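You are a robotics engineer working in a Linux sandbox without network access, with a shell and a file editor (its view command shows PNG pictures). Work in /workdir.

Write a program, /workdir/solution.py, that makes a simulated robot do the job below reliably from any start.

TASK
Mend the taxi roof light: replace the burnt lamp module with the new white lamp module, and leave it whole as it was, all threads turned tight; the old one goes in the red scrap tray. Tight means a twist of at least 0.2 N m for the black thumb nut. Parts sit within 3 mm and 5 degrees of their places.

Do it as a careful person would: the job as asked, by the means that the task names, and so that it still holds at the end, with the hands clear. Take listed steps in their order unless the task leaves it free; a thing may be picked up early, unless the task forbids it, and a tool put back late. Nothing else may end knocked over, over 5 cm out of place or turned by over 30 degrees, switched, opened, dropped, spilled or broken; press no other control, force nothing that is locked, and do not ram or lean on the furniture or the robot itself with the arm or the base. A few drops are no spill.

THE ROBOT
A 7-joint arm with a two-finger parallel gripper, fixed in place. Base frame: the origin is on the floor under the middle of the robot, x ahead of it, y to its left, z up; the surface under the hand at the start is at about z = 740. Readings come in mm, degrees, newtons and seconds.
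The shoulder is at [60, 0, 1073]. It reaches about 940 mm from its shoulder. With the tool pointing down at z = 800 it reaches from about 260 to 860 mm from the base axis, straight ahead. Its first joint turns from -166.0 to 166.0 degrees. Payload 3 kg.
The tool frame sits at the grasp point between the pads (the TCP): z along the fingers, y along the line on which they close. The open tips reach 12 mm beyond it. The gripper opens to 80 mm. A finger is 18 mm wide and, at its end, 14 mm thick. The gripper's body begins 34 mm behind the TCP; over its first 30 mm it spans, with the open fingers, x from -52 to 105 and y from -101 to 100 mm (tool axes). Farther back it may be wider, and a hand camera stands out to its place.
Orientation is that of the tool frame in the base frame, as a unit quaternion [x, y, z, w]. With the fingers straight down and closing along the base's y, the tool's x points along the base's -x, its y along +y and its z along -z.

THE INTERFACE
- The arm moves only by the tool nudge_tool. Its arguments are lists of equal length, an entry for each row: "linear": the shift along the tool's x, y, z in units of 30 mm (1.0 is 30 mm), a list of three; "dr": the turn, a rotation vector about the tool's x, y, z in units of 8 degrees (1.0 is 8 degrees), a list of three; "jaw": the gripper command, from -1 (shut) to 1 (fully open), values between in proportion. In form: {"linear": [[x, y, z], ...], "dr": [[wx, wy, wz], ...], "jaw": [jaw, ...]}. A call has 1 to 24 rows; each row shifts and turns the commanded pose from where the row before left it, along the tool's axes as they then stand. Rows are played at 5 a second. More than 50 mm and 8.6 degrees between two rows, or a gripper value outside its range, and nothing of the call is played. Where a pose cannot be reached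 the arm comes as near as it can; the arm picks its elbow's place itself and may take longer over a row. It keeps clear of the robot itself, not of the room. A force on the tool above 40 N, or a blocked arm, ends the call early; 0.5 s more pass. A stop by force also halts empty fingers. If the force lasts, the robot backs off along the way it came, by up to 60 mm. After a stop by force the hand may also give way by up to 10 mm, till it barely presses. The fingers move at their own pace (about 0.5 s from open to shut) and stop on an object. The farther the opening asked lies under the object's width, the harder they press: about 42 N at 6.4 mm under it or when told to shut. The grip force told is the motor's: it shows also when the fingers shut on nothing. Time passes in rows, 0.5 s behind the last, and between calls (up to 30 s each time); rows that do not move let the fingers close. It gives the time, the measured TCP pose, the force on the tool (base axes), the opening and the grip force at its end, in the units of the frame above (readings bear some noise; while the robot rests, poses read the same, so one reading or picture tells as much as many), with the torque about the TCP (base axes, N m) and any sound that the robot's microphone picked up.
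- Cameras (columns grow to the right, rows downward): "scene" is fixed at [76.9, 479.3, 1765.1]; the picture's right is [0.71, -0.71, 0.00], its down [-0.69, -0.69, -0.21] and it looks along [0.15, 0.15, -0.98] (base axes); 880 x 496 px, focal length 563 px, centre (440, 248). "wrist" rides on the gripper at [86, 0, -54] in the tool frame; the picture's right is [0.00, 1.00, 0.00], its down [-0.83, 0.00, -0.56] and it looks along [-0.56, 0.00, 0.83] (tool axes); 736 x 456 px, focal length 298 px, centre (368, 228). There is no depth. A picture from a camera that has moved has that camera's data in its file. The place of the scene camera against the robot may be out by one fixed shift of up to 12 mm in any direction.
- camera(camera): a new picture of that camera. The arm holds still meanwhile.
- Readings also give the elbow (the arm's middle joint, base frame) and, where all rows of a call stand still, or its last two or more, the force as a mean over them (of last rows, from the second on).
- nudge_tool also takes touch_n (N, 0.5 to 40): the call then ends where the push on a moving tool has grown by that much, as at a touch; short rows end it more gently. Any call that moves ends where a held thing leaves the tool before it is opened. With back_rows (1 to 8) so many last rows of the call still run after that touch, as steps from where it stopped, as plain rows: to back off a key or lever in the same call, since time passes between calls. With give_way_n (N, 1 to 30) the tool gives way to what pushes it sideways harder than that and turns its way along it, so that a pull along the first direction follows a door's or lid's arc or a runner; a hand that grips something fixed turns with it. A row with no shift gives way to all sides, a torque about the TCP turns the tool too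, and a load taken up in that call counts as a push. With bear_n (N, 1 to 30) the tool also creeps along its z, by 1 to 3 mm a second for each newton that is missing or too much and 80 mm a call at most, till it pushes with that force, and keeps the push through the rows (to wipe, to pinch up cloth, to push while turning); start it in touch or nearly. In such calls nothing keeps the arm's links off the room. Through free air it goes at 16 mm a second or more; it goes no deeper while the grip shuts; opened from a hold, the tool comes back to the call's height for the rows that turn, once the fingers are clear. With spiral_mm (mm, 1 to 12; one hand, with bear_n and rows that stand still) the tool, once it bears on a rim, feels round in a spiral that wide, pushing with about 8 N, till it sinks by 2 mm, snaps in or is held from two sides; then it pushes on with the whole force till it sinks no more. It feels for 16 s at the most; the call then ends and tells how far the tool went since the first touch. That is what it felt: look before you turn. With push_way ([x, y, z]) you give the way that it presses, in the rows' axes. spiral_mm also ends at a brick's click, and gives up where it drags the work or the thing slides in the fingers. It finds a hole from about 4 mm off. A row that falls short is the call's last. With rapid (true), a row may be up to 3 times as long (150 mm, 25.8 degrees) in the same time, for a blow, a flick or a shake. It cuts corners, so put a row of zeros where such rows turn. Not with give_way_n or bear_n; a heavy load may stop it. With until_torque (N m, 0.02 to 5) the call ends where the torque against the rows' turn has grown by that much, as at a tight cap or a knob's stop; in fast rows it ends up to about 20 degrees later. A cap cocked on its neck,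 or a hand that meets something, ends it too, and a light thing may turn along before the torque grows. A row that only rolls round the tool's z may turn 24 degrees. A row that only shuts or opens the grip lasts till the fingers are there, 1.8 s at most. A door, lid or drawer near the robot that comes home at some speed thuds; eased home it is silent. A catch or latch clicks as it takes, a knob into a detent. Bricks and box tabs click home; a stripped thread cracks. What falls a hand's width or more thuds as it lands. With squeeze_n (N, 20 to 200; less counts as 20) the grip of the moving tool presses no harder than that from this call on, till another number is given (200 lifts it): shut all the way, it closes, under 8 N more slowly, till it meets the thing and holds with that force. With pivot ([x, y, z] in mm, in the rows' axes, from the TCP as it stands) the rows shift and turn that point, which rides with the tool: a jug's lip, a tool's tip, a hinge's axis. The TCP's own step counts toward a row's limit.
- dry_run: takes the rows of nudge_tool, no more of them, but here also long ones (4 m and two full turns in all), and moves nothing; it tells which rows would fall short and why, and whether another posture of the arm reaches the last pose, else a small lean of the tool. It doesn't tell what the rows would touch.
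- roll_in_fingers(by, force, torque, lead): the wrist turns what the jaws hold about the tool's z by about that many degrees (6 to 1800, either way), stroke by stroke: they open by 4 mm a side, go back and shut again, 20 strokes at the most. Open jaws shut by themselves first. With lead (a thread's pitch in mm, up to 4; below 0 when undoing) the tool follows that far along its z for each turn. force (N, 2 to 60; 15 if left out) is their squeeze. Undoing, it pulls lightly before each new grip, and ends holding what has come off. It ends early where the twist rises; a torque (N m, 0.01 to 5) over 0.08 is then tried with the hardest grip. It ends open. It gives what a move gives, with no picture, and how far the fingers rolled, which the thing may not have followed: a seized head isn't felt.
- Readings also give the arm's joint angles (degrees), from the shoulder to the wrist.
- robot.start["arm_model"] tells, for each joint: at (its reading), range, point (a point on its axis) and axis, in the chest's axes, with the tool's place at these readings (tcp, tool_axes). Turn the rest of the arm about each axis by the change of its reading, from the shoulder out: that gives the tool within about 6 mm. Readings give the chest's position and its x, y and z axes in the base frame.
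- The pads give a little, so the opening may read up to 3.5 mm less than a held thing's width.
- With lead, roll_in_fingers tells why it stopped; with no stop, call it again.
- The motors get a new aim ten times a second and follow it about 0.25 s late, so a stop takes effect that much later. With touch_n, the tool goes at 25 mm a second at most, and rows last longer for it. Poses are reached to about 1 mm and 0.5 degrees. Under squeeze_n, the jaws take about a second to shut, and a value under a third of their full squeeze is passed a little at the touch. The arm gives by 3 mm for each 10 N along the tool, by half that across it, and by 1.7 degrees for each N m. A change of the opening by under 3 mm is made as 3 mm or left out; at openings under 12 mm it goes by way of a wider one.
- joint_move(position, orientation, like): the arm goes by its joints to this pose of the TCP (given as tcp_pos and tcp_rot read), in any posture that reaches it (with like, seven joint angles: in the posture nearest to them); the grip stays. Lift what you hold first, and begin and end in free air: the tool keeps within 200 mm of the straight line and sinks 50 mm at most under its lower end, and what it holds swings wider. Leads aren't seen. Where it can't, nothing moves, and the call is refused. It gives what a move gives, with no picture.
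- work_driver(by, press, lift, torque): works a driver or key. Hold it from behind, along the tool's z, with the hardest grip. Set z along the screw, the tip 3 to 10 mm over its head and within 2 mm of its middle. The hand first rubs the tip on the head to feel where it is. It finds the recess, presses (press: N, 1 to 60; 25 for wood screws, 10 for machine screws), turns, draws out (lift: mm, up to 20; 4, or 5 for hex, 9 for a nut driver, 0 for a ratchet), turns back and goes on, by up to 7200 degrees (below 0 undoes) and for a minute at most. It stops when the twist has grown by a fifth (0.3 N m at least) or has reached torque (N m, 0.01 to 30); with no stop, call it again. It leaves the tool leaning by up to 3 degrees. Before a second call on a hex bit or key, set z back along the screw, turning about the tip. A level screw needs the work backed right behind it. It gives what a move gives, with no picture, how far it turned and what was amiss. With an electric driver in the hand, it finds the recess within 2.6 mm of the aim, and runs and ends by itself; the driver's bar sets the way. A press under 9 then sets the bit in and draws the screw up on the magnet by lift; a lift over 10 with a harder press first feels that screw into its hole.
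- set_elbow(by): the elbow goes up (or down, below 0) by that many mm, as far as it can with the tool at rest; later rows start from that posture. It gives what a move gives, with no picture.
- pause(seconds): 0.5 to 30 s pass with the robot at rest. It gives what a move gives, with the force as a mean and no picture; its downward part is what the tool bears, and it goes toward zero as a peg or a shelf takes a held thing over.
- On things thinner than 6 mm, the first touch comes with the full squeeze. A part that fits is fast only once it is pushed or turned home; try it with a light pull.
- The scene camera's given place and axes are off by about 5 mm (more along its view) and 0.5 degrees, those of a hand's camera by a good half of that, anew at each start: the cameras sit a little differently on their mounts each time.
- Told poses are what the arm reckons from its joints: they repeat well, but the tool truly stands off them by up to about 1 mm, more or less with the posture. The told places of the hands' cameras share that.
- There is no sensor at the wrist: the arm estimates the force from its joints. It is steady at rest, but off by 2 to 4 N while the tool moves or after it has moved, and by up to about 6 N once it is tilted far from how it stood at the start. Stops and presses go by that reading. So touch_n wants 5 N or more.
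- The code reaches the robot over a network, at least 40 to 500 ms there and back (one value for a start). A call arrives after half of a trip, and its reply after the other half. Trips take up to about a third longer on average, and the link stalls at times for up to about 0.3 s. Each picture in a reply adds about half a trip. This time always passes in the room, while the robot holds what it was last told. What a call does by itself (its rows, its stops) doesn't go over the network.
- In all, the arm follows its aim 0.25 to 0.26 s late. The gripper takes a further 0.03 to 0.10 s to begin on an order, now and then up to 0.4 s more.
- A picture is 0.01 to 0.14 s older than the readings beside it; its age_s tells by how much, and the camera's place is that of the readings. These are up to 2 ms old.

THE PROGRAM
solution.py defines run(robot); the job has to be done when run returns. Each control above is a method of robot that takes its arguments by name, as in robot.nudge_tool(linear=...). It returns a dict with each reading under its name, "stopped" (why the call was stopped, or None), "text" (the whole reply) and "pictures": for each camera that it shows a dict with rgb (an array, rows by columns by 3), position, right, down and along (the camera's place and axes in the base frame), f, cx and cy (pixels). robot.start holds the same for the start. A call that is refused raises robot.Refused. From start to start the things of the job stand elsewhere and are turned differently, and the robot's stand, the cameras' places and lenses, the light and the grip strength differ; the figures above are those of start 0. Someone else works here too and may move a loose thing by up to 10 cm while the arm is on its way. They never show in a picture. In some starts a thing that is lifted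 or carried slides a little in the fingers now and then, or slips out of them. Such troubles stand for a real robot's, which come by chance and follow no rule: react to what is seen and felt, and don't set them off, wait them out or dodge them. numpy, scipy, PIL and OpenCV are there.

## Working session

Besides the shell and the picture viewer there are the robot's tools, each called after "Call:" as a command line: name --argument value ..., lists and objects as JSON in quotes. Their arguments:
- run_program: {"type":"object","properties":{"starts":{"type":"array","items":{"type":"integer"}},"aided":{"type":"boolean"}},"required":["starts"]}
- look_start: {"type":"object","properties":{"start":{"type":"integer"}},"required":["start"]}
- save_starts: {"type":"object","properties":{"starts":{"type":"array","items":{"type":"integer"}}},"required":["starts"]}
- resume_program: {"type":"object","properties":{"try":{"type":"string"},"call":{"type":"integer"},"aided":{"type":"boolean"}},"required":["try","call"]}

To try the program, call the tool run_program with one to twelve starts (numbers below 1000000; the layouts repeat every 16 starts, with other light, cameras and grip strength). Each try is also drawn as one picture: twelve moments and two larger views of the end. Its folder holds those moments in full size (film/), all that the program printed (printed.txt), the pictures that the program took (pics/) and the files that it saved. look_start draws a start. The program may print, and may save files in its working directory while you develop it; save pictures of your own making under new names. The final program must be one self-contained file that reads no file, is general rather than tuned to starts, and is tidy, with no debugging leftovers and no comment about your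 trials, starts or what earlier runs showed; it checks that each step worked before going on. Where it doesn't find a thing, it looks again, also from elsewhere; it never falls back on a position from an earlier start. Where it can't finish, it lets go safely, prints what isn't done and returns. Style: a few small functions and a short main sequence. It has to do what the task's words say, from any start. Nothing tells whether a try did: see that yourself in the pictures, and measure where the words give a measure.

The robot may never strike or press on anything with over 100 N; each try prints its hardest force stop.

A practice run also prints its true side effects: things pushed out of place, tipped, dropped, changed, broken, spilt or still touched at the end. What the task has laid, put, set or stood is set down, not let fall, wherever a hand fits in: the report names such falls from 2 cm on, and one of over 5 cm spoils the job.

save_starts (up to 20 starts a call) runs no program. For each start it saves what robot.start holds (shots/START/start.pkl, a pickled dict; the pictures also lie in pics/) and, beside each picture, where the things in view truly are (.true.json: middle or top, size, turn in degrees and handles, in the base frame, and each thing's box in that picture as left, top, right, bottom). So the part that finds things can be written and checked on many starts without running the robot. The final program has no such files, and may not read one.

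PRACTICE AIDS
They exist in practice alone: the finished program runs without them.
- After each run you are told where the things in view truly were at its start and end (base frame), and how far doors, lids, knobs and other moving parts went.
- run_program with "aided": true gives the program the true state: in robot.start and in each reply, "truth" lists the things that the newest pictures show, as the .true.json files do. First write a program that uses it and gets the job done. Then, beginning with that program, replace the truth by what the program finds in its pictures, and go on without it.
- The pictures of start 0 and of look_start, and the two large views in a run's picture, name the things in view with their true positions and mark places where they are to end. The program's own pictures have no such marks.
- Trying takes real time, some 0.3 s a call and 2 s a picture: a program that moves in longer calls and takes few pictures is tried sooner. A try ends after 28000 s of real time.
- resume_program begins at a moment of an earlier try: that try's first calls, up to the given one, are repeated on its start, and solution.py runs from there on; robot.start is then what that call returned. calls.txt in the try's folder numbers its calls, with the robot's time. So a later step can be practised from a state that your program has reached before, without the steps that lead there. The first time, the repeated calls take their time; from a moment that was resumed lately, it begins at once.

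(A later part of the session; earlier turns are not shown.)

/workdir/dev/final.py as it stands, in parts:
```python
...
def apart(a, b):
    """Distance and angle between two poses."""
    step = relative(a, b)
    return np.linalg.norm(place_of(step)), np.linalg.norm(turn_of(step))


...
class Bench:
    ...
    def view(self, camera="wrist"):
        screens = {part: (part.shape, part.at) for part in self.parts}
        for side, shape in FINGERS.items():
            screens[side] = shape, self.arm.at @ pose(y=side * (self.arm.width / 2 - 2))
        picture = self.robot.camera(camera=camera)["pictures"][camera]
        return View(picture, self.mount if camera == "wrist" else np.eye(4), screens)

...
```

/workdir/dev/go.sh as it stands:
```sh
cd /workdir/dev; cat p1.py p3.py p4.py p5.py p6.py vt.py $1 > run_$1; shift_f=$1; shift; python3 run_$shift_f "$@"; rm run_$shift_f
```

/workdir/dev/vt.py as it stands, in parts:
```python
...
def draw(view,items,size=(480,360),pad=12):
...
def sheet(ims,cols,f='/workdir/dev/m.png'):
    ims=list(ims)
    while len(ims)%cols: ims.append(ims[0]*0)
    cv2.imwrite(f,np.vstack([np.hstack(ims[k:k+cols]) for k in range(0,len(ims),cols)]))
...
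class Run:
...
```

```bash
cd /workdir/runs; for s in 32 33 35 36 42; do echo == $s; awk '/DROP/{f=1} f' 022_start$s/log.txt | grep "DROP\|FALLEN\|!!\|'stopped\|reach\|= free\| park .*[1-9]\|= shut" | grep -v "changed by as much" | sed "s/(the readings.*one'//; s/; the commanded.*'//; s/ F \[.*//; s/   */ /g" | awk '{print} /stopped on its way/{n++} n>=1{exit}' | tail -9 | cut -c1-190; done
```

```text
== 32
 388 900.8 = free_spot [ -45. 750. 740. -173.27 0. 0. ] [-0.2, 817.9, 783.1]
 390 904.1 DROP new module [ -38.4 756.5 803.5 -83.18 27.71 -175.73]
 393 908.0 !! park Trouble('the new module slipped out of the fingers') w 0.0
 411 950.3 FALLEN new module [-41. 773. 747.] tilt 179 truth (array([ 1., -0., -0.]), 180)
 422 975.6 = shut [-40.7, 772.2, 756.8]
 423 977.6 park new module [ 0. -1.35 16.88 -0. 0. 124. ]
 423 977.6 = free_spot [-45. 750. 740. 108.34 0. 0. ] [-40.9, 772.2, 782.3]
 424 980.4 * nudge_tool {'out of reach, approached as far as the arm can': 'row 8 (row 8: the arm is stretched; short by 1.0 mm and 7.0 degrees)'} [-41.5, 761.5, 781.7]
 424 980.4 !! park Trouble('the arm was stopped on its way') w 44.9
== 33
 89 220.2 DROP thumb nut [ 107.5 753. 816.9 -1.02 -11.66 -172.29]
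 92 223.4 !! park Trouble('the thumb nut slipped out of the fingers') w 0.0
 110 262.9 FALLEN thumb nut [ 83. 843. 749.] tilt 173 truth (array([-0., -0., -1.]), 180)
 114 276.1 !! stand_up Trouble('the thumb nut is no longer where it was') w 42.0
 132 313.1 FALLEN thumb nut [ 83. 844. 749.] tilt 172 truth (array([ 0., -1., -1.]), 180)
 134 322.9 * nudge_tool {'out of reach, approached as far as the arm can': 'row 7 (row 7: the arm is stretched; short by 4.0 mm and 7.0 degrees)'} [80.3, 803.0, 864.9]
 134 322.9 !! stand_up Trouble('the arm was stopped on its way') w 42.0
== 35
 131 280.1 !! park Trouble('the thumb nut slipped out of the fingers') w 0.0
 149 318.4 FALLEN thumb nut [229. 807. 749.] tilt 172 truth None
 160 336.3 = shut [228.6, 804.8, 755.8]
 161 337.9 park thumb nut [ -0. -10.34 22.89 -0. 0. 134. ]
 161 337.9 = free_spot [ 45. 750. 740. -110.32 0. 0. ] [229.1, 804.5, 781.7]
 170 367.1 !! park Trouble('the thumb nut met something on its way down') w 40.2
 189 409.9 FALLEN thumb nut [ 71. 832. 749.] tilt 173 truth (array([-0., -0., -1.]), 180)
 191 419.0 * nudge_tool {'out of reach, approached as far as the arm can': 'row 6 (row 6: the arm is stretched; short by 2.0 mm and 4.0 degrees)'} [68.9, 795.4, 865.1]
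 191 419.0 !! stand_up Trouble('the arm was stopped on its way') w 42.9
== 36
 317 674.0 !! scrap_burnt Trouble('the burnt module slipped out of the fingers') w 0.0
 335 712.0 FALLEN burnt module [435. 541. 749.] tilt 90 truth (array([ 0., 1., -0.]), 90)
 347 735.7 = shut [432.9, 540.9, 755.9]
 348 737.3 park burnt module [ 0. -1.4 6.24 -0. -0. 36. ]
 348 737.3 = free_spot [360. 390. 740. 71.57 0. 0. ] [433.2, 540.6, 780.7]
 350 745.0 !! park Refused('row 18 steps farther than a row can; nothing moved') w 45.2
 351 746.6 = free_spot [360. 390. 740. 71.57 0. 0. ] [433.4, 541.1, 881.2]
 353 757.5 * nudge_tool {'stopped': 'stopped in row 9: the force on the tool passed its limit at 51 N } [365.0, 388.6, 781.9]
 353 757.5 !! park Trouble('the arm was stopped on its way') w 45.2
== 42
 303 622.6 = shut [229.7, 661.3, 769.5]
 306 628.7 DROP burnt module [ 438.2 619.8 800.1 -131.33 0.05 179.9 ]
 309 632.0 !! scrap_burnt Trouble('the burnt module slipped out of the fingers') w 0.0
 327 668.4 FALLEN burnt module [404. 600. 748.] tilt 180 truth (array([ 1., -0., -1.]), 180)
 339 690.3 = shut [402.0, 599.4, 758.0]
 340 691.9 park burnt module [ 23.18 0. 28.48 180. 56. 180. ]
 340 691.9 = free_spot [405. 405. 740. 168.81 0. 0. ] [401.9, 599.3, 782.8]
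 343 705.3 * nudge_tool {'stopped': 'stopped in row 3: the force on the tool passed its limit at 59 N } [383.6, 410.9, 807.1]
 343 705.3 !! park Trouble('the arm was stopped on its way') w 17.1
```

```bash
cd /workdir/runs; for s in 022_start*; do echo == $s; grep "FALLEN\|no longer\|nowhere\|met some" $s/log.txt | sed "s/array//; s/   */ /g; s/Trouble//; s/FALLEN //; s/thumb //; s/\.\([], ]\)/\1/g" | awk '{$2="";print}' | cut -c1-100 | head -12; done
```

```text
== 022_start32
129  nut [ 45 751 748] tilt 0 truth (([ 1, -1, -0]), 0)
167  nut [ 45 749 749] tilt 0 truth (([ 1, -0, -1]), 0)
244  nut [278 426 749] tilt 0 truth (([ 1, -1, -1]), 0)
282  nut [286 421 749] tilt 1 truth (([ 0, -1, -1]), 0)
411  new module [-41 773 747] tilt 179 truth (([ 1, -0, -0]), 180)
== 022_start33
110  nut [ 83 843 749] tilt 173 truth (([-0, -0, -1]), 180)
114  !! stand_up ('the nut is no longer where it was') w 42.0
132  nut [ 83 844 749] tilt 172 truth (([ 0, -1, -1]), 180)
153  nut [ 83 844 748] tilt 171 truth (([ 0, -1, -0]), 180)
== 022_start34
176  nut [349 677 748] tilt 1 truth (([ 0, -0, -0]), 0)
180  !! stand_up ('the nut is no longer where it was') w 42.0
198  nut [393 637 749] tilt 0 truth (([-0, -0, -1]), 0)
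236  nut [376 645 749] tilt 0 truth (([ 0, 0, -1]), 0)
280  hood [189 596 763] tilt 98 truth (([-0, 1, 1]), 98)
320  hood [267 495 775] tilt 0 truth (([1, 0, 0]), 0)
409  burnt module [168 682 768] tilt 66 truth (([ 0, -0, -0]), 65)
414  !! stand_up ('the fingers met something on their way down') w 62.0
432  burnt module [168 683 768] tilt 66 truth (([ 0, -1, 0]), 66)
437  !! stand_up ('the fingers met something on their way down') w 61.8
456  burnt module [168 682 768] tilt 67 truth (([ 0, -0, 0]), 66)
461  !! stand_up ('the fingers met something on their way down') w 61.8
== 022_start35
149  nut [229 807 749] tilt 172 truth None
170  !! park ('the nut met something on its way down') w 40.2
189  nut [ 71 832 749] tilt 173 truth (([-0, -0, -1]), 180)
210  nut [ 71 832 749] tilt 172 truth (([-0, -0, -1]), 180)
== 022_start36
201  nut [391 480 749] tilt 0 truth (([ 0, 1, -1]), 0)
239  nut [390 464 749] tilt 0 truth (([ 1, 1, -1]), 0)
335  burnt module [435 541 749] tilt 90 truth (([ 0, 1, -0]), 90)
== 022_start39
129  !! find_fallen ('the fallen nut is nowhere to be seen') w 79.9
129  nut [102 879 749] tilt 168 truth (([-0, 0, -1]), 180)
148  nut [102 878 749] tilt 170 truth (([ 0, 1, -1]), 180)
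190  nut [-58 737 750] tilt 167 truth (([-1, 0, -2]), 180)
231  nut [-36 767 749] tilt 170 truth (([-0, -0, -1]), 180)
== 022_start40
132  nut [179 736 749] tilt 0 truth (([-0, -1, -1]), 0)
170  nut [179 735 749] tilt 1 truth (([-0, -0, -1]), 0)
248  nut [311 386 749] tilt 169 truth None
252  !! stand_up ('the nut is no longer where it was') w 42.1
270  nut [368 371 748] tilt 168 truth None
== 022_start42
197  nut [399 491 749] tilt 1 truth (([ 1, -0, -1]), 0)
236  nut [403 496 749] tilt 1 truth (([ 1, 0, -1]), 0)
327  burnt module [404 600 748] tilt 180 truth (([ 1, -0, -1]), 180)
== 022_start44
107  nut [ 60 636 749] tilt 0 truth (([-1, -1, -1]), 0)
147  nut [-15 720 749] tilt 0 truth (([-1, -0, -1]), 0)
309  !! find_fallen ('the fallen burnt module is nowhere to be seen') w 79.9
309  burnt module [391 462 759] tilt 95 truth (([-1, -2, -6]), 90)
328  !! find_fallen ('the fallen burnt module is nowhere to be seen') w 79.9
328  burnt module [391 462 759] tilt 93 truth (([-1, -2, -6]), 90)
347  burnt module [391 460 753] tilt 91 truth (([-1, -0, -0]), 90)
397  new module [ 66 663 748] tilt 1 truth (([-0, -0, -1]), 0)
402  !! stand_up ('the new module is no longer where it was') w 61.9
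420  new module [ 7 678 748] tilt 1 truth (([-1, -0, -1]), 0)
458  new module [ 90 615 748] tilt 1 truth (([-0, -0, -1]), 0)
512  new module [216 672 765] tilt 7 truth (([-1, -0, -1]), 8)
== 022_start45
131  !! find_fallen ('the fallen nut is nowhere to be seen') w 80.0
131  nut [187 709 757] tilt 72 truth (([244, -45, 10]), 0)
150  nut [296 639 774] tilt 85 truth (([135, 25, -7]), 0)
154  !! stand_up ('the nut is no longer where it was') w 42.2
173  nut [317 641 766] tilt 89 truth (([114, 24, 1]), 0)
195  nut [285 643 768] tilt 88 truth (([146, 22, -1]), 0)
217  !! find_fallen ('the fallen nut is nowhere to be seen') w 80.0
217  nut [307 641 765] tilt 87 truth (([124, 24, 2]), 0)
236  !! find_fallen ('the fallen nut is nowhere to be seen') w 80.0
236  nut [295 642 766] tilt 32 truth (([136, 23, 1]), 0)
255  !! find_fallen ('the fallen nut is nowhere to be seen') w 80.0
255  nut [291 646 759] tilt 32 truth (([140, 19, 8]), 0)
== 022_start46
134  nut [ 21 737 751] tilt 46 truth (([-1, -0, 0]), 46)
174  nut [ 45 735 748] tilt 0 truth (([ 0, -0, -0]), 0)
250  nut [397 558 748] tilt 178 truth (([ 0, 0, -0]), 180)
254  !! stand_up ('the nut is no longer where it was') w 42.7
272  nut [398 556 749] tilt 168 truth (([-1, 2, -1]), 180)
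== 022_start53
129  nut [ 70 508 748] tilt 0 truth (([ 0, -1, -0]), 0)
167  nut [ 60 510 748] tilt 0 truth (([ 0, 0, -0]), 0)
249  nut [501 522 751] tilt 46 truth (([-0, -1, -0]), 46)
272  !! park ('the nut met something on its way down') w 40.0
290  nut [371 426 748] tilt 2 truth (([ 0, -1, -0]), 0)
328  nut [466 451 748] tilt 0 truth (([ 0, -1, -0]), 0)
424  burnt module [434 350 753] tilt 87 truth (([-0, -1, -0]), 90)
479  new module [140 600 747] tilt 0 truth (([-0, -1, -0]), 0)
483  !! stand_up ('the new module is no longer where it was') w 62.0
501  new module [198 551 747] tilt 0 truth (([ 1, -1, -0]), 0)
539  new module [135 602 747] tilt 0 truth (([-0, -1, -0]), 0)
```

```bash
cd /workdir/runs; awk '/press_home/{f=1} f' 022_start44/log.txt | sed "s/(the readings.*one'//; s/; the commanded.*\(got\"\|'\)//; s/   */ /g" | grep -v "fit hood 0.[0-6]" | head -34 | cut -c1-170; cd ../dev; cat > b1.py <<'E'
ims=[]
for s,i in ((33,0),(53,2)):
    R=Run(22,s); n,name,g,ks=[f for f in R.F if f[1].startswith('fallen')][i]; k2=min(k for k in R.V if k>ks[-1]); v=R.view(k2); b=R.b
    part=min(b.nuts,key=lambda n:apart(n.at,v.tool)[0]); at=part.at
    for k in ks[3:]+[k2]:
        v=R.view(k); ims.append(draw(v,[(part,at)],(300,260),6))
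sheet(ims,4)
E
sh go.sh b1.py
```

```text
 651 1513.0 press_home new module
 652 1516.7 = press_home [223.4, 669.9, 770.1] F [-3.0, -7.4, 23.9] w 17.0 38.3 cpu0
 652 1516.7 release new module [223.62 669.91 754.41 -18.05 0. 0. ] light's base
 654 1520.3 refit_hood
 654 1520.3 measure light's base
 659 1526.8 fit light's base 0.96 d [0.1 0.11 0. 0.02 0. 0. ] v [657, 659] truth-est [-0.7 -1. 9. ] 0.0 tilt 0
 659 1526.8 pick hood
 659 1526.8 measure hood -48.29
 664 1533.6 fit hood 0.99 d [0.15 0.18 0. 0.03 0. 0. ] v [661, 664] truth-est [-0.4 -0.2 0. ] 0.3 tilt 0
 668 1538.3 confirm hood
 668 1538.3 fit hood 1.00 d [-0.95 -0.07 0.07 -0.03 0. 0. ] v [668] truth-est [ 0.3 -0.9 -0.1] 0.3 tilt 0
 674 1546.9 shut hood 46
 675 1548.8 = shut [255.3, 450.8, 791.1] F [-0.9, -0.7, -2.0] w 45.9 37.9 cpu0
 675 1548.8 lift hood
 676 1550.7 = lift [255.8, 450.6, 815.9] F [-0.7, 1.9, -3.8] w 45.9 37.7 cpu0
 676 1550.7 insert hood
 679 1557.2 DROP hood [226.9 646.7 833.5 -21.43 0.11 179.98]
 682 1561.9 * nudge_tool {'heard': 'pop'} [227.1, 647.6, 835.0] F [-0.5, 2.2, 1.8] w 41.8
 683 1563.2 * nudge_tool {'heard': 'snap'} [223.0, 666.4, 835.9] F [-0.7, -9.7, 7.9] w 41.1
 685 1564.4 check_hold hood 
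 685 1564.4 = check_hold False [223.0, 670.2, 836.9] F [-2.7, -12.0, 10.8] w 41.5 36.9 cpu1
 685 1564.4 !! insert Trouble('the hood sits badly in the fingers') w 41.5
 685 1564.4 let_go
 686 1567.5 park hood
 686 1567.5 free_spot hood [0. 0. 0. 0. 0. 0.]
 686 1567.5 = free_spot [210. 585. 740. -16.73 0. 0. ] [222.6, 671.4, 855.7] F [-2.5, -4.6, -2.2] w 41.1 34.5 cpu0
 687 1570.1 * nudge_tool {'heard': 'pop'} [209.7, 586.3, 856.8] F [-1.1, 2.3, -2.2] w 40.1
 689 1572.0 check_hold hood 
 689 1572.0 fit hood 0.81 d [ 0. 1.6 -10.25 -0.8 -3.54 -0. ] v [689] truth-est [ 6.3 -3.5 -4.6] -1.5 tilt 0
 689 1572.0 fit hood 0.81 d [ -0. 1.5 -14.49 -0.86 -13.42 -0. ] v [689] truth-est [ 8.6 -4.2 -4.6] -1.4 tilt 0
 689 1572.0 fit hood 0.98 d [ -0. -0.16 -15.29 -1.78 -10.24 -0. ] v [689] truth-est [ 7.3 -2.2 0.2] -0.5 tilt 0
 689 1572.0 = check_hold True [210.0, 586.6, 813.0] F [-0.8, -0.8, 3.5] w 40.1 30.3 cpu1
 689 1572.0 lower hood [210. 585. 740. -16.73 0. 0. ]
 694 1579.4 = lower -0.05 [212.4, 584.8, 813.1] F [-0.9, -0.2, 2.5] w 39.8 37.0 cpu0
```

View /workdir/dev/m.png

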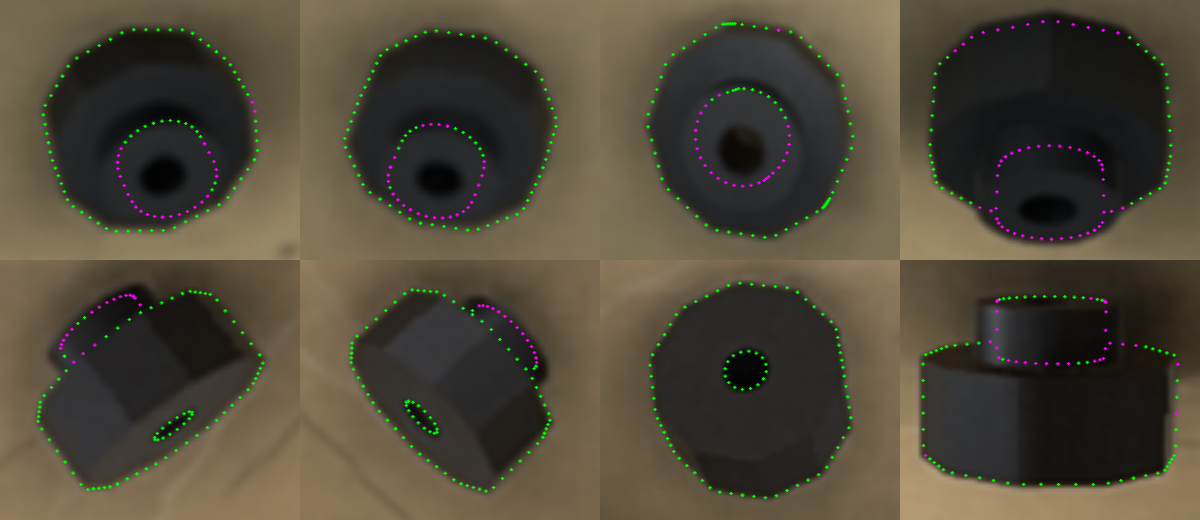

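```bash
cd /workdir/dev && cat mk.sh ed.py go.sh && cat p1.py p3.py
```

```text
cd /workdir/dev; cat p1.py p3.py p4.py p5.py p6.py > final.py
if [ "$1" = final ]; then cp final.py ../solution.py; else cat final.py dbg.py $1 > ../solution.py; fi
python3 -m py_compile ../solution.py; wc -l final.py
import re
def sub(f,a,b):
    f='/workdir/dev/'+f+'.py'; s=open(f).read(); assert s.count(a)==1,(s.count(a),a); open(f,'w').write(s.replace(a,b))
def fn(f,name,new):
    """replace a def/class (any indentation) by new text; empty text removes it"""
    f='/workdir/dev/'+f+'.py'; L=open(f).read().split('\n')
    i=[k for k,l in enumerate(L) if re.match(r'\s*(def|class) '+name+r'\b',l)]; assert len(i)==1,(name,i); i=i[0]
    ind=len(L[i])-len(L[i].lstrip()); j=i+1
    while j<len(L) and (not L[j].strip() or len(L[j])-len(L[j].lstrip())>ind): j+=1
    if new.strip():
        while not L[j-1].strip(): j-=1
    open(f,'w').write('\n'.join(L[:i]+(new.strip('\n').split('\n') if new.strip() else [])+L[j:]))
cd /workdir/dev; cat p1.py p3.py p4.py p5.py p6.py vt.py $1 > run_$1; shift_f=$1; shift; python3 run_$shift_f "$@"; rm run_$shift_f
"""Mend the taxi roof light: open it, swap the burnt lamp module, close it tight again.

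Lengths are in mm and angles in degrees. Poses are 4x4 matrices in the robot's base frame;
a thing's origin is the middle of its foot, with x along its length.
"""
import itertools
from collections import namedtuple

import cv2
import numpy as np
from scipy import ndimage
from scipy.optimize import least_squares, minimize
from scipy.spatial import ConvexHull
from scipy.spatial.transform import Rotation

TABLE = 740.0
DECK = 14.0                      # top of the light's base plate
TAB = 5.0                        # thickness of the hood's tabs
RIM = 5.0                        # height of the sockets' rims
STUDS = (-138.0, 138.0)          # places along the base
SOCKETS = (-64.0, 0.0, 64.0)


class Trouble(Exception):
    """A step of the job could not be done."""


# ---------------------------------------------------------------- poses

def pose(x=0.0, y=0.0, z=0.0, yaw=0.0, pitch=0.0, roll=0.0):
    matrix = np.eye(4)
    matrix[:3, :3] = Rotation.from_euler("ZYX", [yaw, pitch, roll], degrees=True).as_matrix()
    matrix[:3, 3] = x, y, z
    return matrix


def tool_pose(point, yaw, lean=0.0):
    """Fingers down, camera toward `yaw`; a positive lean raises the camera."""
    return pose(*point, yaw, -lean, 180.0)


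def shifted(matrix, x=0.0, y=0.0, z=0.0):
    return pose(x, y, z) @ matrix


def on_table(matrix):
    return pose(*place_of(matrix)[:2], TABLE, yaw_of(matrix))


def apply(matrix, points):
    return np.asarray(points) @ matrix[:3, :3].T + matrix[:3, 3]


def local(matrix, points):
    return (np.asarray(points) - matrix[:3, 3]) @ matrix[:3, :3]


def place_of(matrix):
    return matrix[:3, 3]


def yaw_of(matrix):
    return np.degrees(np.arctan2(matrix[1, 0], matrix[0, 0]))


def tilt_of(matrix):
    return np.degrees(np.arccos(np.clip(matrix[2, 2], -1, 1)))


def turn_of(matrix):
    return Rotation.from_matrix(matrix[:3, :3]).as_rotvec(degrees=True)


def relative(a, b):
    """Pose b in the frame of pose a."""
    return np.linalg.solve(a, b)


def apart(a, b):
    """Distance and angle between two poses."""
    step = relative(a, b)
    return np.linalg.norm(place_of(step)), np.linalg.norm(turn_of(step))


def wrap(angle, period=360.0):
    return (angle + period / 2) % period - period / 2


def aligned(matrix, yaw, period):
    """The same pose of a symmetric part, named so that its yaw is nearest to the given one."""
    return matrix @ pose(yaw=period * np.round((yaw - yaw_of(matrix)) / period))


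# ---------------------------------------------------------------- shapes of the parts

def rectangle(length, width, z, x=0.0, y=0.0):
    return np.array([[x + i * length / 2, y + j * width / 2, z]
                     for i, j in ((1, 1), (-1, 1), (-1, -1), (1, -1), (1, 1))])


def circle(radius, z, x=0.0, sides=16):
    angles = np.radians(np.linspace(0, 360, sides + 1))
    return np.column_stack([x + radius * np.cos(angles), radius * np.sin(angles), z + 0 * angles])


def block(length, width, bottom, top, x=0.0, y=0.0, fillet=0.0):
    core = np.vstack([rectangle(length - 2 * fillet, width - 2 * fillet, z, x, y)
                      for z in (bottom + fillet, top - fillet)])
    ball = [np.array(d) / np.linalg.norm(d) for d in itertools.product((-1, 0, 1), repeat=3) if any(d)]
    return np.vstack([core + fillet * d for d in ball])


def turned(profile, x=0.0, sides=16):
    return np.vstack([circle(radius, z, x, sides) for radius, z in profile])


def faces_of(solid):
    return np.unique(ConvexHull(solid).equations.round(5), axis=0)


def edges_of(solid):
    """Both ends of each edge of a convex solid, and the normals of the two faces that meet there."""
    hull = ConvexHull(solid)
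    normals = hull.equations[:, :3]
    for face, neighbours in enumerate(hull.neighbors):
        for k, other in enumerate(neighbours):
            if other > face and normals[face] @ normals[other] < 0.999:
                yield *solid[np.delete(hull.simplices[face], k)], normals[face], normals[other]


def cloud(low, high, pitch=12.0):
    """Points on the bottom and the top of a box."""
    xs, ys = (np.linspace(a, b, int((b - a) / pitch) + 2) for a, b in zip(low[:2], high[:2]))
    return np.array(list(itertools.product(xs, ys, (low[2], high[2]))))


class Shape:
    """Convex solids, pegs of another colour and lines seen on them, and screens that may hide some of it."""

    def __init__(self, solids, pegs=(), lines=(), screens=(), spacing=2.0):
        self.solids = [faces_of(solid) for solid in [*solids, *pegs, *screens]]
        self.boxes = [(solid.min(axis=0), solid.max(axis=0)) for solid in [*solids, *pegs, *screens]]
        self.cloud = np.vstack([cloud(*box) for box in self.boxes])
        self.corners = np.vstack(solids)[ConvexHull(np.vstack(solids)).vertices]
        self.middle = (self.corners.min(axis=0) + self.corners.max(axis=0)) / 2
        edges = [edge for solid in solids for edge in edges_of(solid)]
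        edges += [(a, b, -left, -right) for peg in pegs for a, b, left, right in edges_of(peg)]
        edges += [(a, b, (0, 0, 1), (0, 0, -1)) for line in lines for a, b in zip(line, line[1:])]
        samples = []
        for a, b, left, right in edges:
            length = np.linalg.norm(b - a)
            count = int(np.ceil(length / spacing))
            samples += [(a + (b - a) * (k + 0.5) / count, (b - a) / length, left, right) for k in range(count)]
        self.points, self.tangents, self.left, self.right = np.array(samples).transpose(1, 0, 2)

    def hides(self, at, points, eye):
        """Which of the points the shape, standing at `at`, hides from `eye`."""
        points, eye = local(at, points), local(at, eye)
        hidden = np.zeros(len(points), bool)
        for faces in self.solids:
            start = points @ faces[:, :3].T + faces[:, 3] + 0.05
            rate = (eye - points) @ faces[:, :3].T + 1e-9
            enter = np.where(rate < 0, -start / rate, 0).max(axis=1)
            leave = np.where(rate > 0, -start / rate, 1).min(axis=1)
            hidden |= enter < leave
        return hidden

    def outline(self, at, eye):
        """Which edge samples lie between a face turned to `eye` and one turned away."""
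        sight = local(at, eye) - self.points
        return np.flatnonzero((sight * self.left).sum(axis=1) * (sight * self.right).sum(axis=1) < 0)

    def resting(self, turn):
        """The turned shape, set on its lowest corner."""
        corner = self.corners[apply(turn, self.corners)[:, 2].argmin()]
        return shifted(turn, *(corner * (1, 1, 0) - apply(turn, corner)))

    def distance(self, at, points):
        """About how near the nearest of the points is; never too much."""
        points, nearest = local(at, points), np.inf
        for box, faces in zip(self.boxes, self.solids):
            gaps = np.linalg.norm(points - points.clip(*box), axis=1)
            near = gaps < 20
            gaps[near] = np.maximum(gaps[near], (points[near] @ faces[:, :3].T + faces[:, 3]).max(axis=1))
            nearest = min(nearest, gaps.min())
        return nearest


def finger(side):
    """A solid that encloses one finger, in the tool frame with the jaws shut."""
    return np.vstack([rectangle(width, thick, z, y=side * thick / 2)
                      for width, thick, z in ((19, 15, 12), (21, 19, -8), (24, 29, -34))])


def holder(x, end):
    """The outer rim of one of the two brackets of a module's socket."""
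    return np.array([[x + end * along, across, DECK + RIM]
                     for along, across in ((14, -12.4), (26.4, -12.4), (26.4, 12.4), (14, 12.4))])


def base_shape(filled):
    """The light's base with modules in the given sockets."""
    return Shape([block(320, 70, 0, DECK, fillet=3)], [turned([(3, DECK), (3, 30.7), (1.7, 32)], x) for x in STUDS],
                 [holder(x, end) for x in SOCKETS for end in (-1, 1)],
                 [block(47, 19, DECK, DECK + 16, x) for x in filled], spacing=3)


BASE = base_shape(SOCKETS)
HOOD = Shape([np.vstack([rectangle(210, 57.6, 0), rectangle(209.4, 38, 70)]), *(block(54, 36, 0, TAB, x) for x in (-129, 129))],
             lines=[circle(3.6, TAB, x) for x in STUDS], spacing=3)
NUT = Shape([turned([(14, 6), (14, 17)], sides=10), turned([(6, 0), (6, 6)])], lines=[circle(3, 17)])
MODULE = Shape([block(46.2, 18.2, 0, 15.1, fillet=1.5)], [turned([(5, 15.1), (3.8, 16.6)], x) for x in (-14, 0, 14)])
TRAY = Shape([np.vstack([turned([(10, 0), (10, 35)]) + corner for corner in rectangle(87, 117, 0)])], spacing=4)
FINGERS = {side: Shape([finger(side)], spacing=10) for side in (-1, 1)}
HAND = np.vstack([cloud((-32, -103, -100), (32, 103, -34)),       # the gripper's body,
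                  cloud((-52, -45, -64), (-32, 45, -44)),
                  cloud((-75, -45, -130), (-32, 45, -64)),        # its rear housing
                  cloud((32, -25, -100), (112, 25, -49))])        # and the camera


# ---------------------------------------------------------------- seeing

LYING = (10, 10, 0, 10, 0, 0)                 # freedom of a part that lies flat (see fit)

Match = namedtuple("Match", "view points normals edges found lengthwise")


def colours_of(image):
    """Masks of the colours that matter, judged against the table's tan to be rid of the colour cast."""
    red, green, blue = image.transpose(2, 0, 1)
    tan = (green > 0.76 * red) & (green < 0.98 * red) & (blue > 0.45 * red) & (green - blue > 0.14 * red) & (red > 70)
    red, green, blue = (image / np.median(image[tan] if tan.any() else image[0], axis=0)).transpose(2, 0, 1)
    return {"table": (abs(green - red) < 0.1 * red) & (blue > 0.78 * green) & (blue < 1.11 * green) & (green > 0.4),
            "white": (blue > 1.14 * green) & (green > 0.9 * red) & (green > 0.8),
            "dark": (blue > 0.95 * green) & (green > 0.78 * red) & (green < 0.55),
            "yellow": (blue < np.where(green > 1.2, 0.9, 0.62) * green) & (green > 0.8 * red) & (green > 0.25),
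            "red": (green < 0.68 * red) & (red > 0.3)}


def closed(mask, gap):
    return cv2.morphologyEx(mask.astype(np.uint8), cv2.MORPH_CLOSE, np.ones((gap, gap)))


def blobs(mask):
    """The convex outline of each patch of a mask, and the share of it that the patch fills."""
    for contour in cv2.findContours(closed(mask, 3), cv2.RETR_EXTERNAL, cv2.CHAIN_APPROX_SIMPLE)[0]:
        if cv2.contourArea(contour) > 30:
            hull = cv2.convexHull(contour).astype(np.float32)
            yield hull, cv2.contourArea(contour) / cv2.contourArea(hull)


def large_patches(mask, share):
    """The patches of a mask that have at least that share of the largest one's area, without specks."""
    patches = ndimage.label(ndimage.binary_opening(ndimage.median_filter(mask, 5), iterations=3))[0]
    sizes = np.bincount(patches[patches > 0], minlength=2)
    return sizes[patches] >= max(share * sizes.max(), 1)


def overlap(a, b):
    both = cv2.intersectConvexConvex(a, b)[0]
    return both / max(cv2.contourArea(a) + cv2.contourArea(b) - both, 1.0)


class View:
    """A picture with its camera, and the shapes (with their poses) that may hide something in it."""

    def __init__(self, picture, mount, screens):
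        self.image = cv2.GaussianBlur(picture["rgb"].astype(np.float32), (0, 0), 0.7) + 1
        self.colours = colours_of(self.image)
        self.told = np.eye(4)
        self.told[:3] = np.column_stack([picture[key] for key in ("right", "down", "along", "position")])
        self.camera = self.told @ mount
        self.focal, self.centre = picture["f"], np.array([picture["cx"], picture["cy"]]) - 0.5
        self.screens = screens

    def project(self, points):
        seen = local(self.camera, points)
        return self.centre + self.focal * seen[..., :2] / np.maximum(seen[..., 2:], 1.0)

    def at_height(self, pixel, z):
        ray = self.camera[:3, :3] @ [*(pixel - self.centre) / self.focal, 1]
        return place_of(self.camera) + ray * (z - self.camera[2, 3]) / min(ray[2], -0.01)

    def inside(self, pixels, border=4):
        return ((pixels > border) & (pixels < np.array(self.image.shape[1::-1]) - border)).all(axis=-1)

    def sees(self, points, screens):
        seen = self.inside(self.project(points))
        for screen, at in screens.values():
            seen[seen] = ~screen.hides(at, points[seen], place_of(self.camera))
        return seen

    def sample(self, mask, points):
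        pixels = np.moveaxis(self.project(points)[..., ::-1], -1, 0)
        return ndimage.map_coordinates(mask, pixels, order=0)

    def hull(self, shape, at):
        return cv2.convexHull(self.project(apply(at, shape.corners)).astype(np.float32))


def match_edges(view, part, placed, search):
    """Pair each visible outline sample with a strong picture edge near it, best one where the part's colour ends."""
    shape, at = placed[part]
    shown = shape.outline(at, place_of(view.camera))
    shown = shown[view.sees(apply(at, shape.points[shown]), {**view.screens, **placed})]
    points = apply(at, shape.points[shown])
    pixels = view.project(points)
    along, outward = (view.project(points + 0.1 * way[shown] @ at[:3, :3].T) - pixels
                      for way in (shape.tangents, shape.left + shape.right))
    normals = along[:, ::-1] * (1, -1) / (np.linalg.norm(along, axis=1, keepdims=True) + 1e-9)
    normals[(normals * outward).sum(axis=1) < 0] *= -1
    steps = np.arange(-search - 2, search + 2.1, 0.5)
    grid = (pixels[:, None] + steps[:, None] * normals[:, None]).T[::-1]
    *rgb, own = (ndimage.map_coordinates(layer, grid, float, order=1, mode="nearest").T
                 for layer in (*view.image.transpose(2, 0, 1), view.colours[part.colour]))
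    slope = 2 * np.linalg.norm(np.gradient(rgb, axis=2), axis=0)
    before, here, after = slope[:, 3:-5], slope[:, 4:-4], slope[:, 5:-3]
    peaks = (here >= before) & (here > after) & (here > 4)
    fitting = 0.2 + outward.any(axis=1, keepdims=True) * own[:, :-8] * (1 - 0.7 * own[:, 8:])
    best = (peaks * fitting * np.sqrt(here) * np.exp(-(steps[4:-4] / search) ** 2)).argmax(axis=1)
    pick = np.arange(len(points)), best
    offset = steps[4:-4][best] + 0.25 * (after - before)[pick] / np.maximum((2 * here - before - after)[pick], 1e-3)
    return Match(view, points, normals, pixels + offset[:, None] * normals, peaks[pick], abs(shape.tangents[shown, 0]) > 0.9)


def fit(part, guess, views, freedom, searches=(8, 5, 3, 2), riders=(), mount_freedom=None):
    """Refine a pose till the part's outline, and that of its riders, lies on the pictures' edges.

    `freedom` is the expected error in x, y, z, yaw, pitch and roll; with `mount_freedom` the camera's
    seat on its mount is fitted too. Returns the pose and the share of the outline that was confirmed."""
    def posed(change):
        if mount_freedom:
            for view, camera in zip(views, cameras):
                view.camera = camera @ pose(*change[6:] * mount_freedom)
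        return guess @ pose(*change[:6] * freedom)

    def misses(change):
        move = posed(change) @ np.linalg.inv(at)
        return np.concatenate([((m.view.project(apply(move, m.points)) - m.edges) * m.normals).sum(axis=1) for m in matches])

    cameras = [view.camera for view in views]
    change = np.zeros(12 if mount_freedom else 6)
    for search in searches:
        at = posed(change)
        placed = {part: (part.shape, at), **{rider: (rider.shape, at @ rider.offset) for rider in riders}}
        matches = [match_edges(view, member, placed, search) for view in views for member in placed]
        found = np.concatenate([m.found for m in matches])
        for _ in range(3):
            weights = found / np.hypot(1, 4 * misses(change) / search)
            change = least_squares(lambda c: np.concatenate([weights * misses(c), c]), change, method="lm").x
    confirmed, lengthwise = found & (abs(misses(change)) < 1.2), np.concatenate([m.lengthwise for m in matches])
    return posed(change), np.mean([confirmed[kind].mean() for kind in (lengthwise, ~lengthwise) if kind.sum() > 10] or 0)


def best_fit(part, views, freedom, others, riders=()):
    """Fit from where the part is thought to be and, unless that is convincing, from other starts around there."""
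    fits = []
    for start in (pose(), *others):
        fits.append(fit(part, part.at @ start, views, freedom, (16, 10, 6, 3, 2), riders))
        if fits[-1][1] > 0.88:
            break
    return max(fits, key=lambda result: result[1])


def sightings(view, part, foot):
    """Poses, with the foot at that height, in which the part covers a patch of its colour; each with a score."""
    for hull, filled in blobs(view.colours[part.colour]):
        def unlike(numbers):
            return 1 - overlap(hull, view.hull(part.shape, pose(*numbers[:2], foot, numbers[2])))

        x, y, _ = view.at_height(np.array(cv2.minAreaRect(hull)[0]), foot + part.shape.middle[2])
        guess = min(([x, y, yaw] for yaw in range(0, part.period, 12)), key=unlike)
        if filled > 0.6 and unlike(guess) < 0.55 and np.hypot(x, y) < 1000:
            options = {"initial_simplex": guess + 5 * np.eye(4, 3), "xatol": 0.3, "fatol": 1}
            best = minimize(unlike, guess, method="Nelder-Mead", options=options)
            if best.fun < 0.3:
                at, share = fit(part, pose(*best.x[:2], foot, best.x[2]), [view], LYING, (4, 3, 2))
                yield share - 2 * best.fun, at
```

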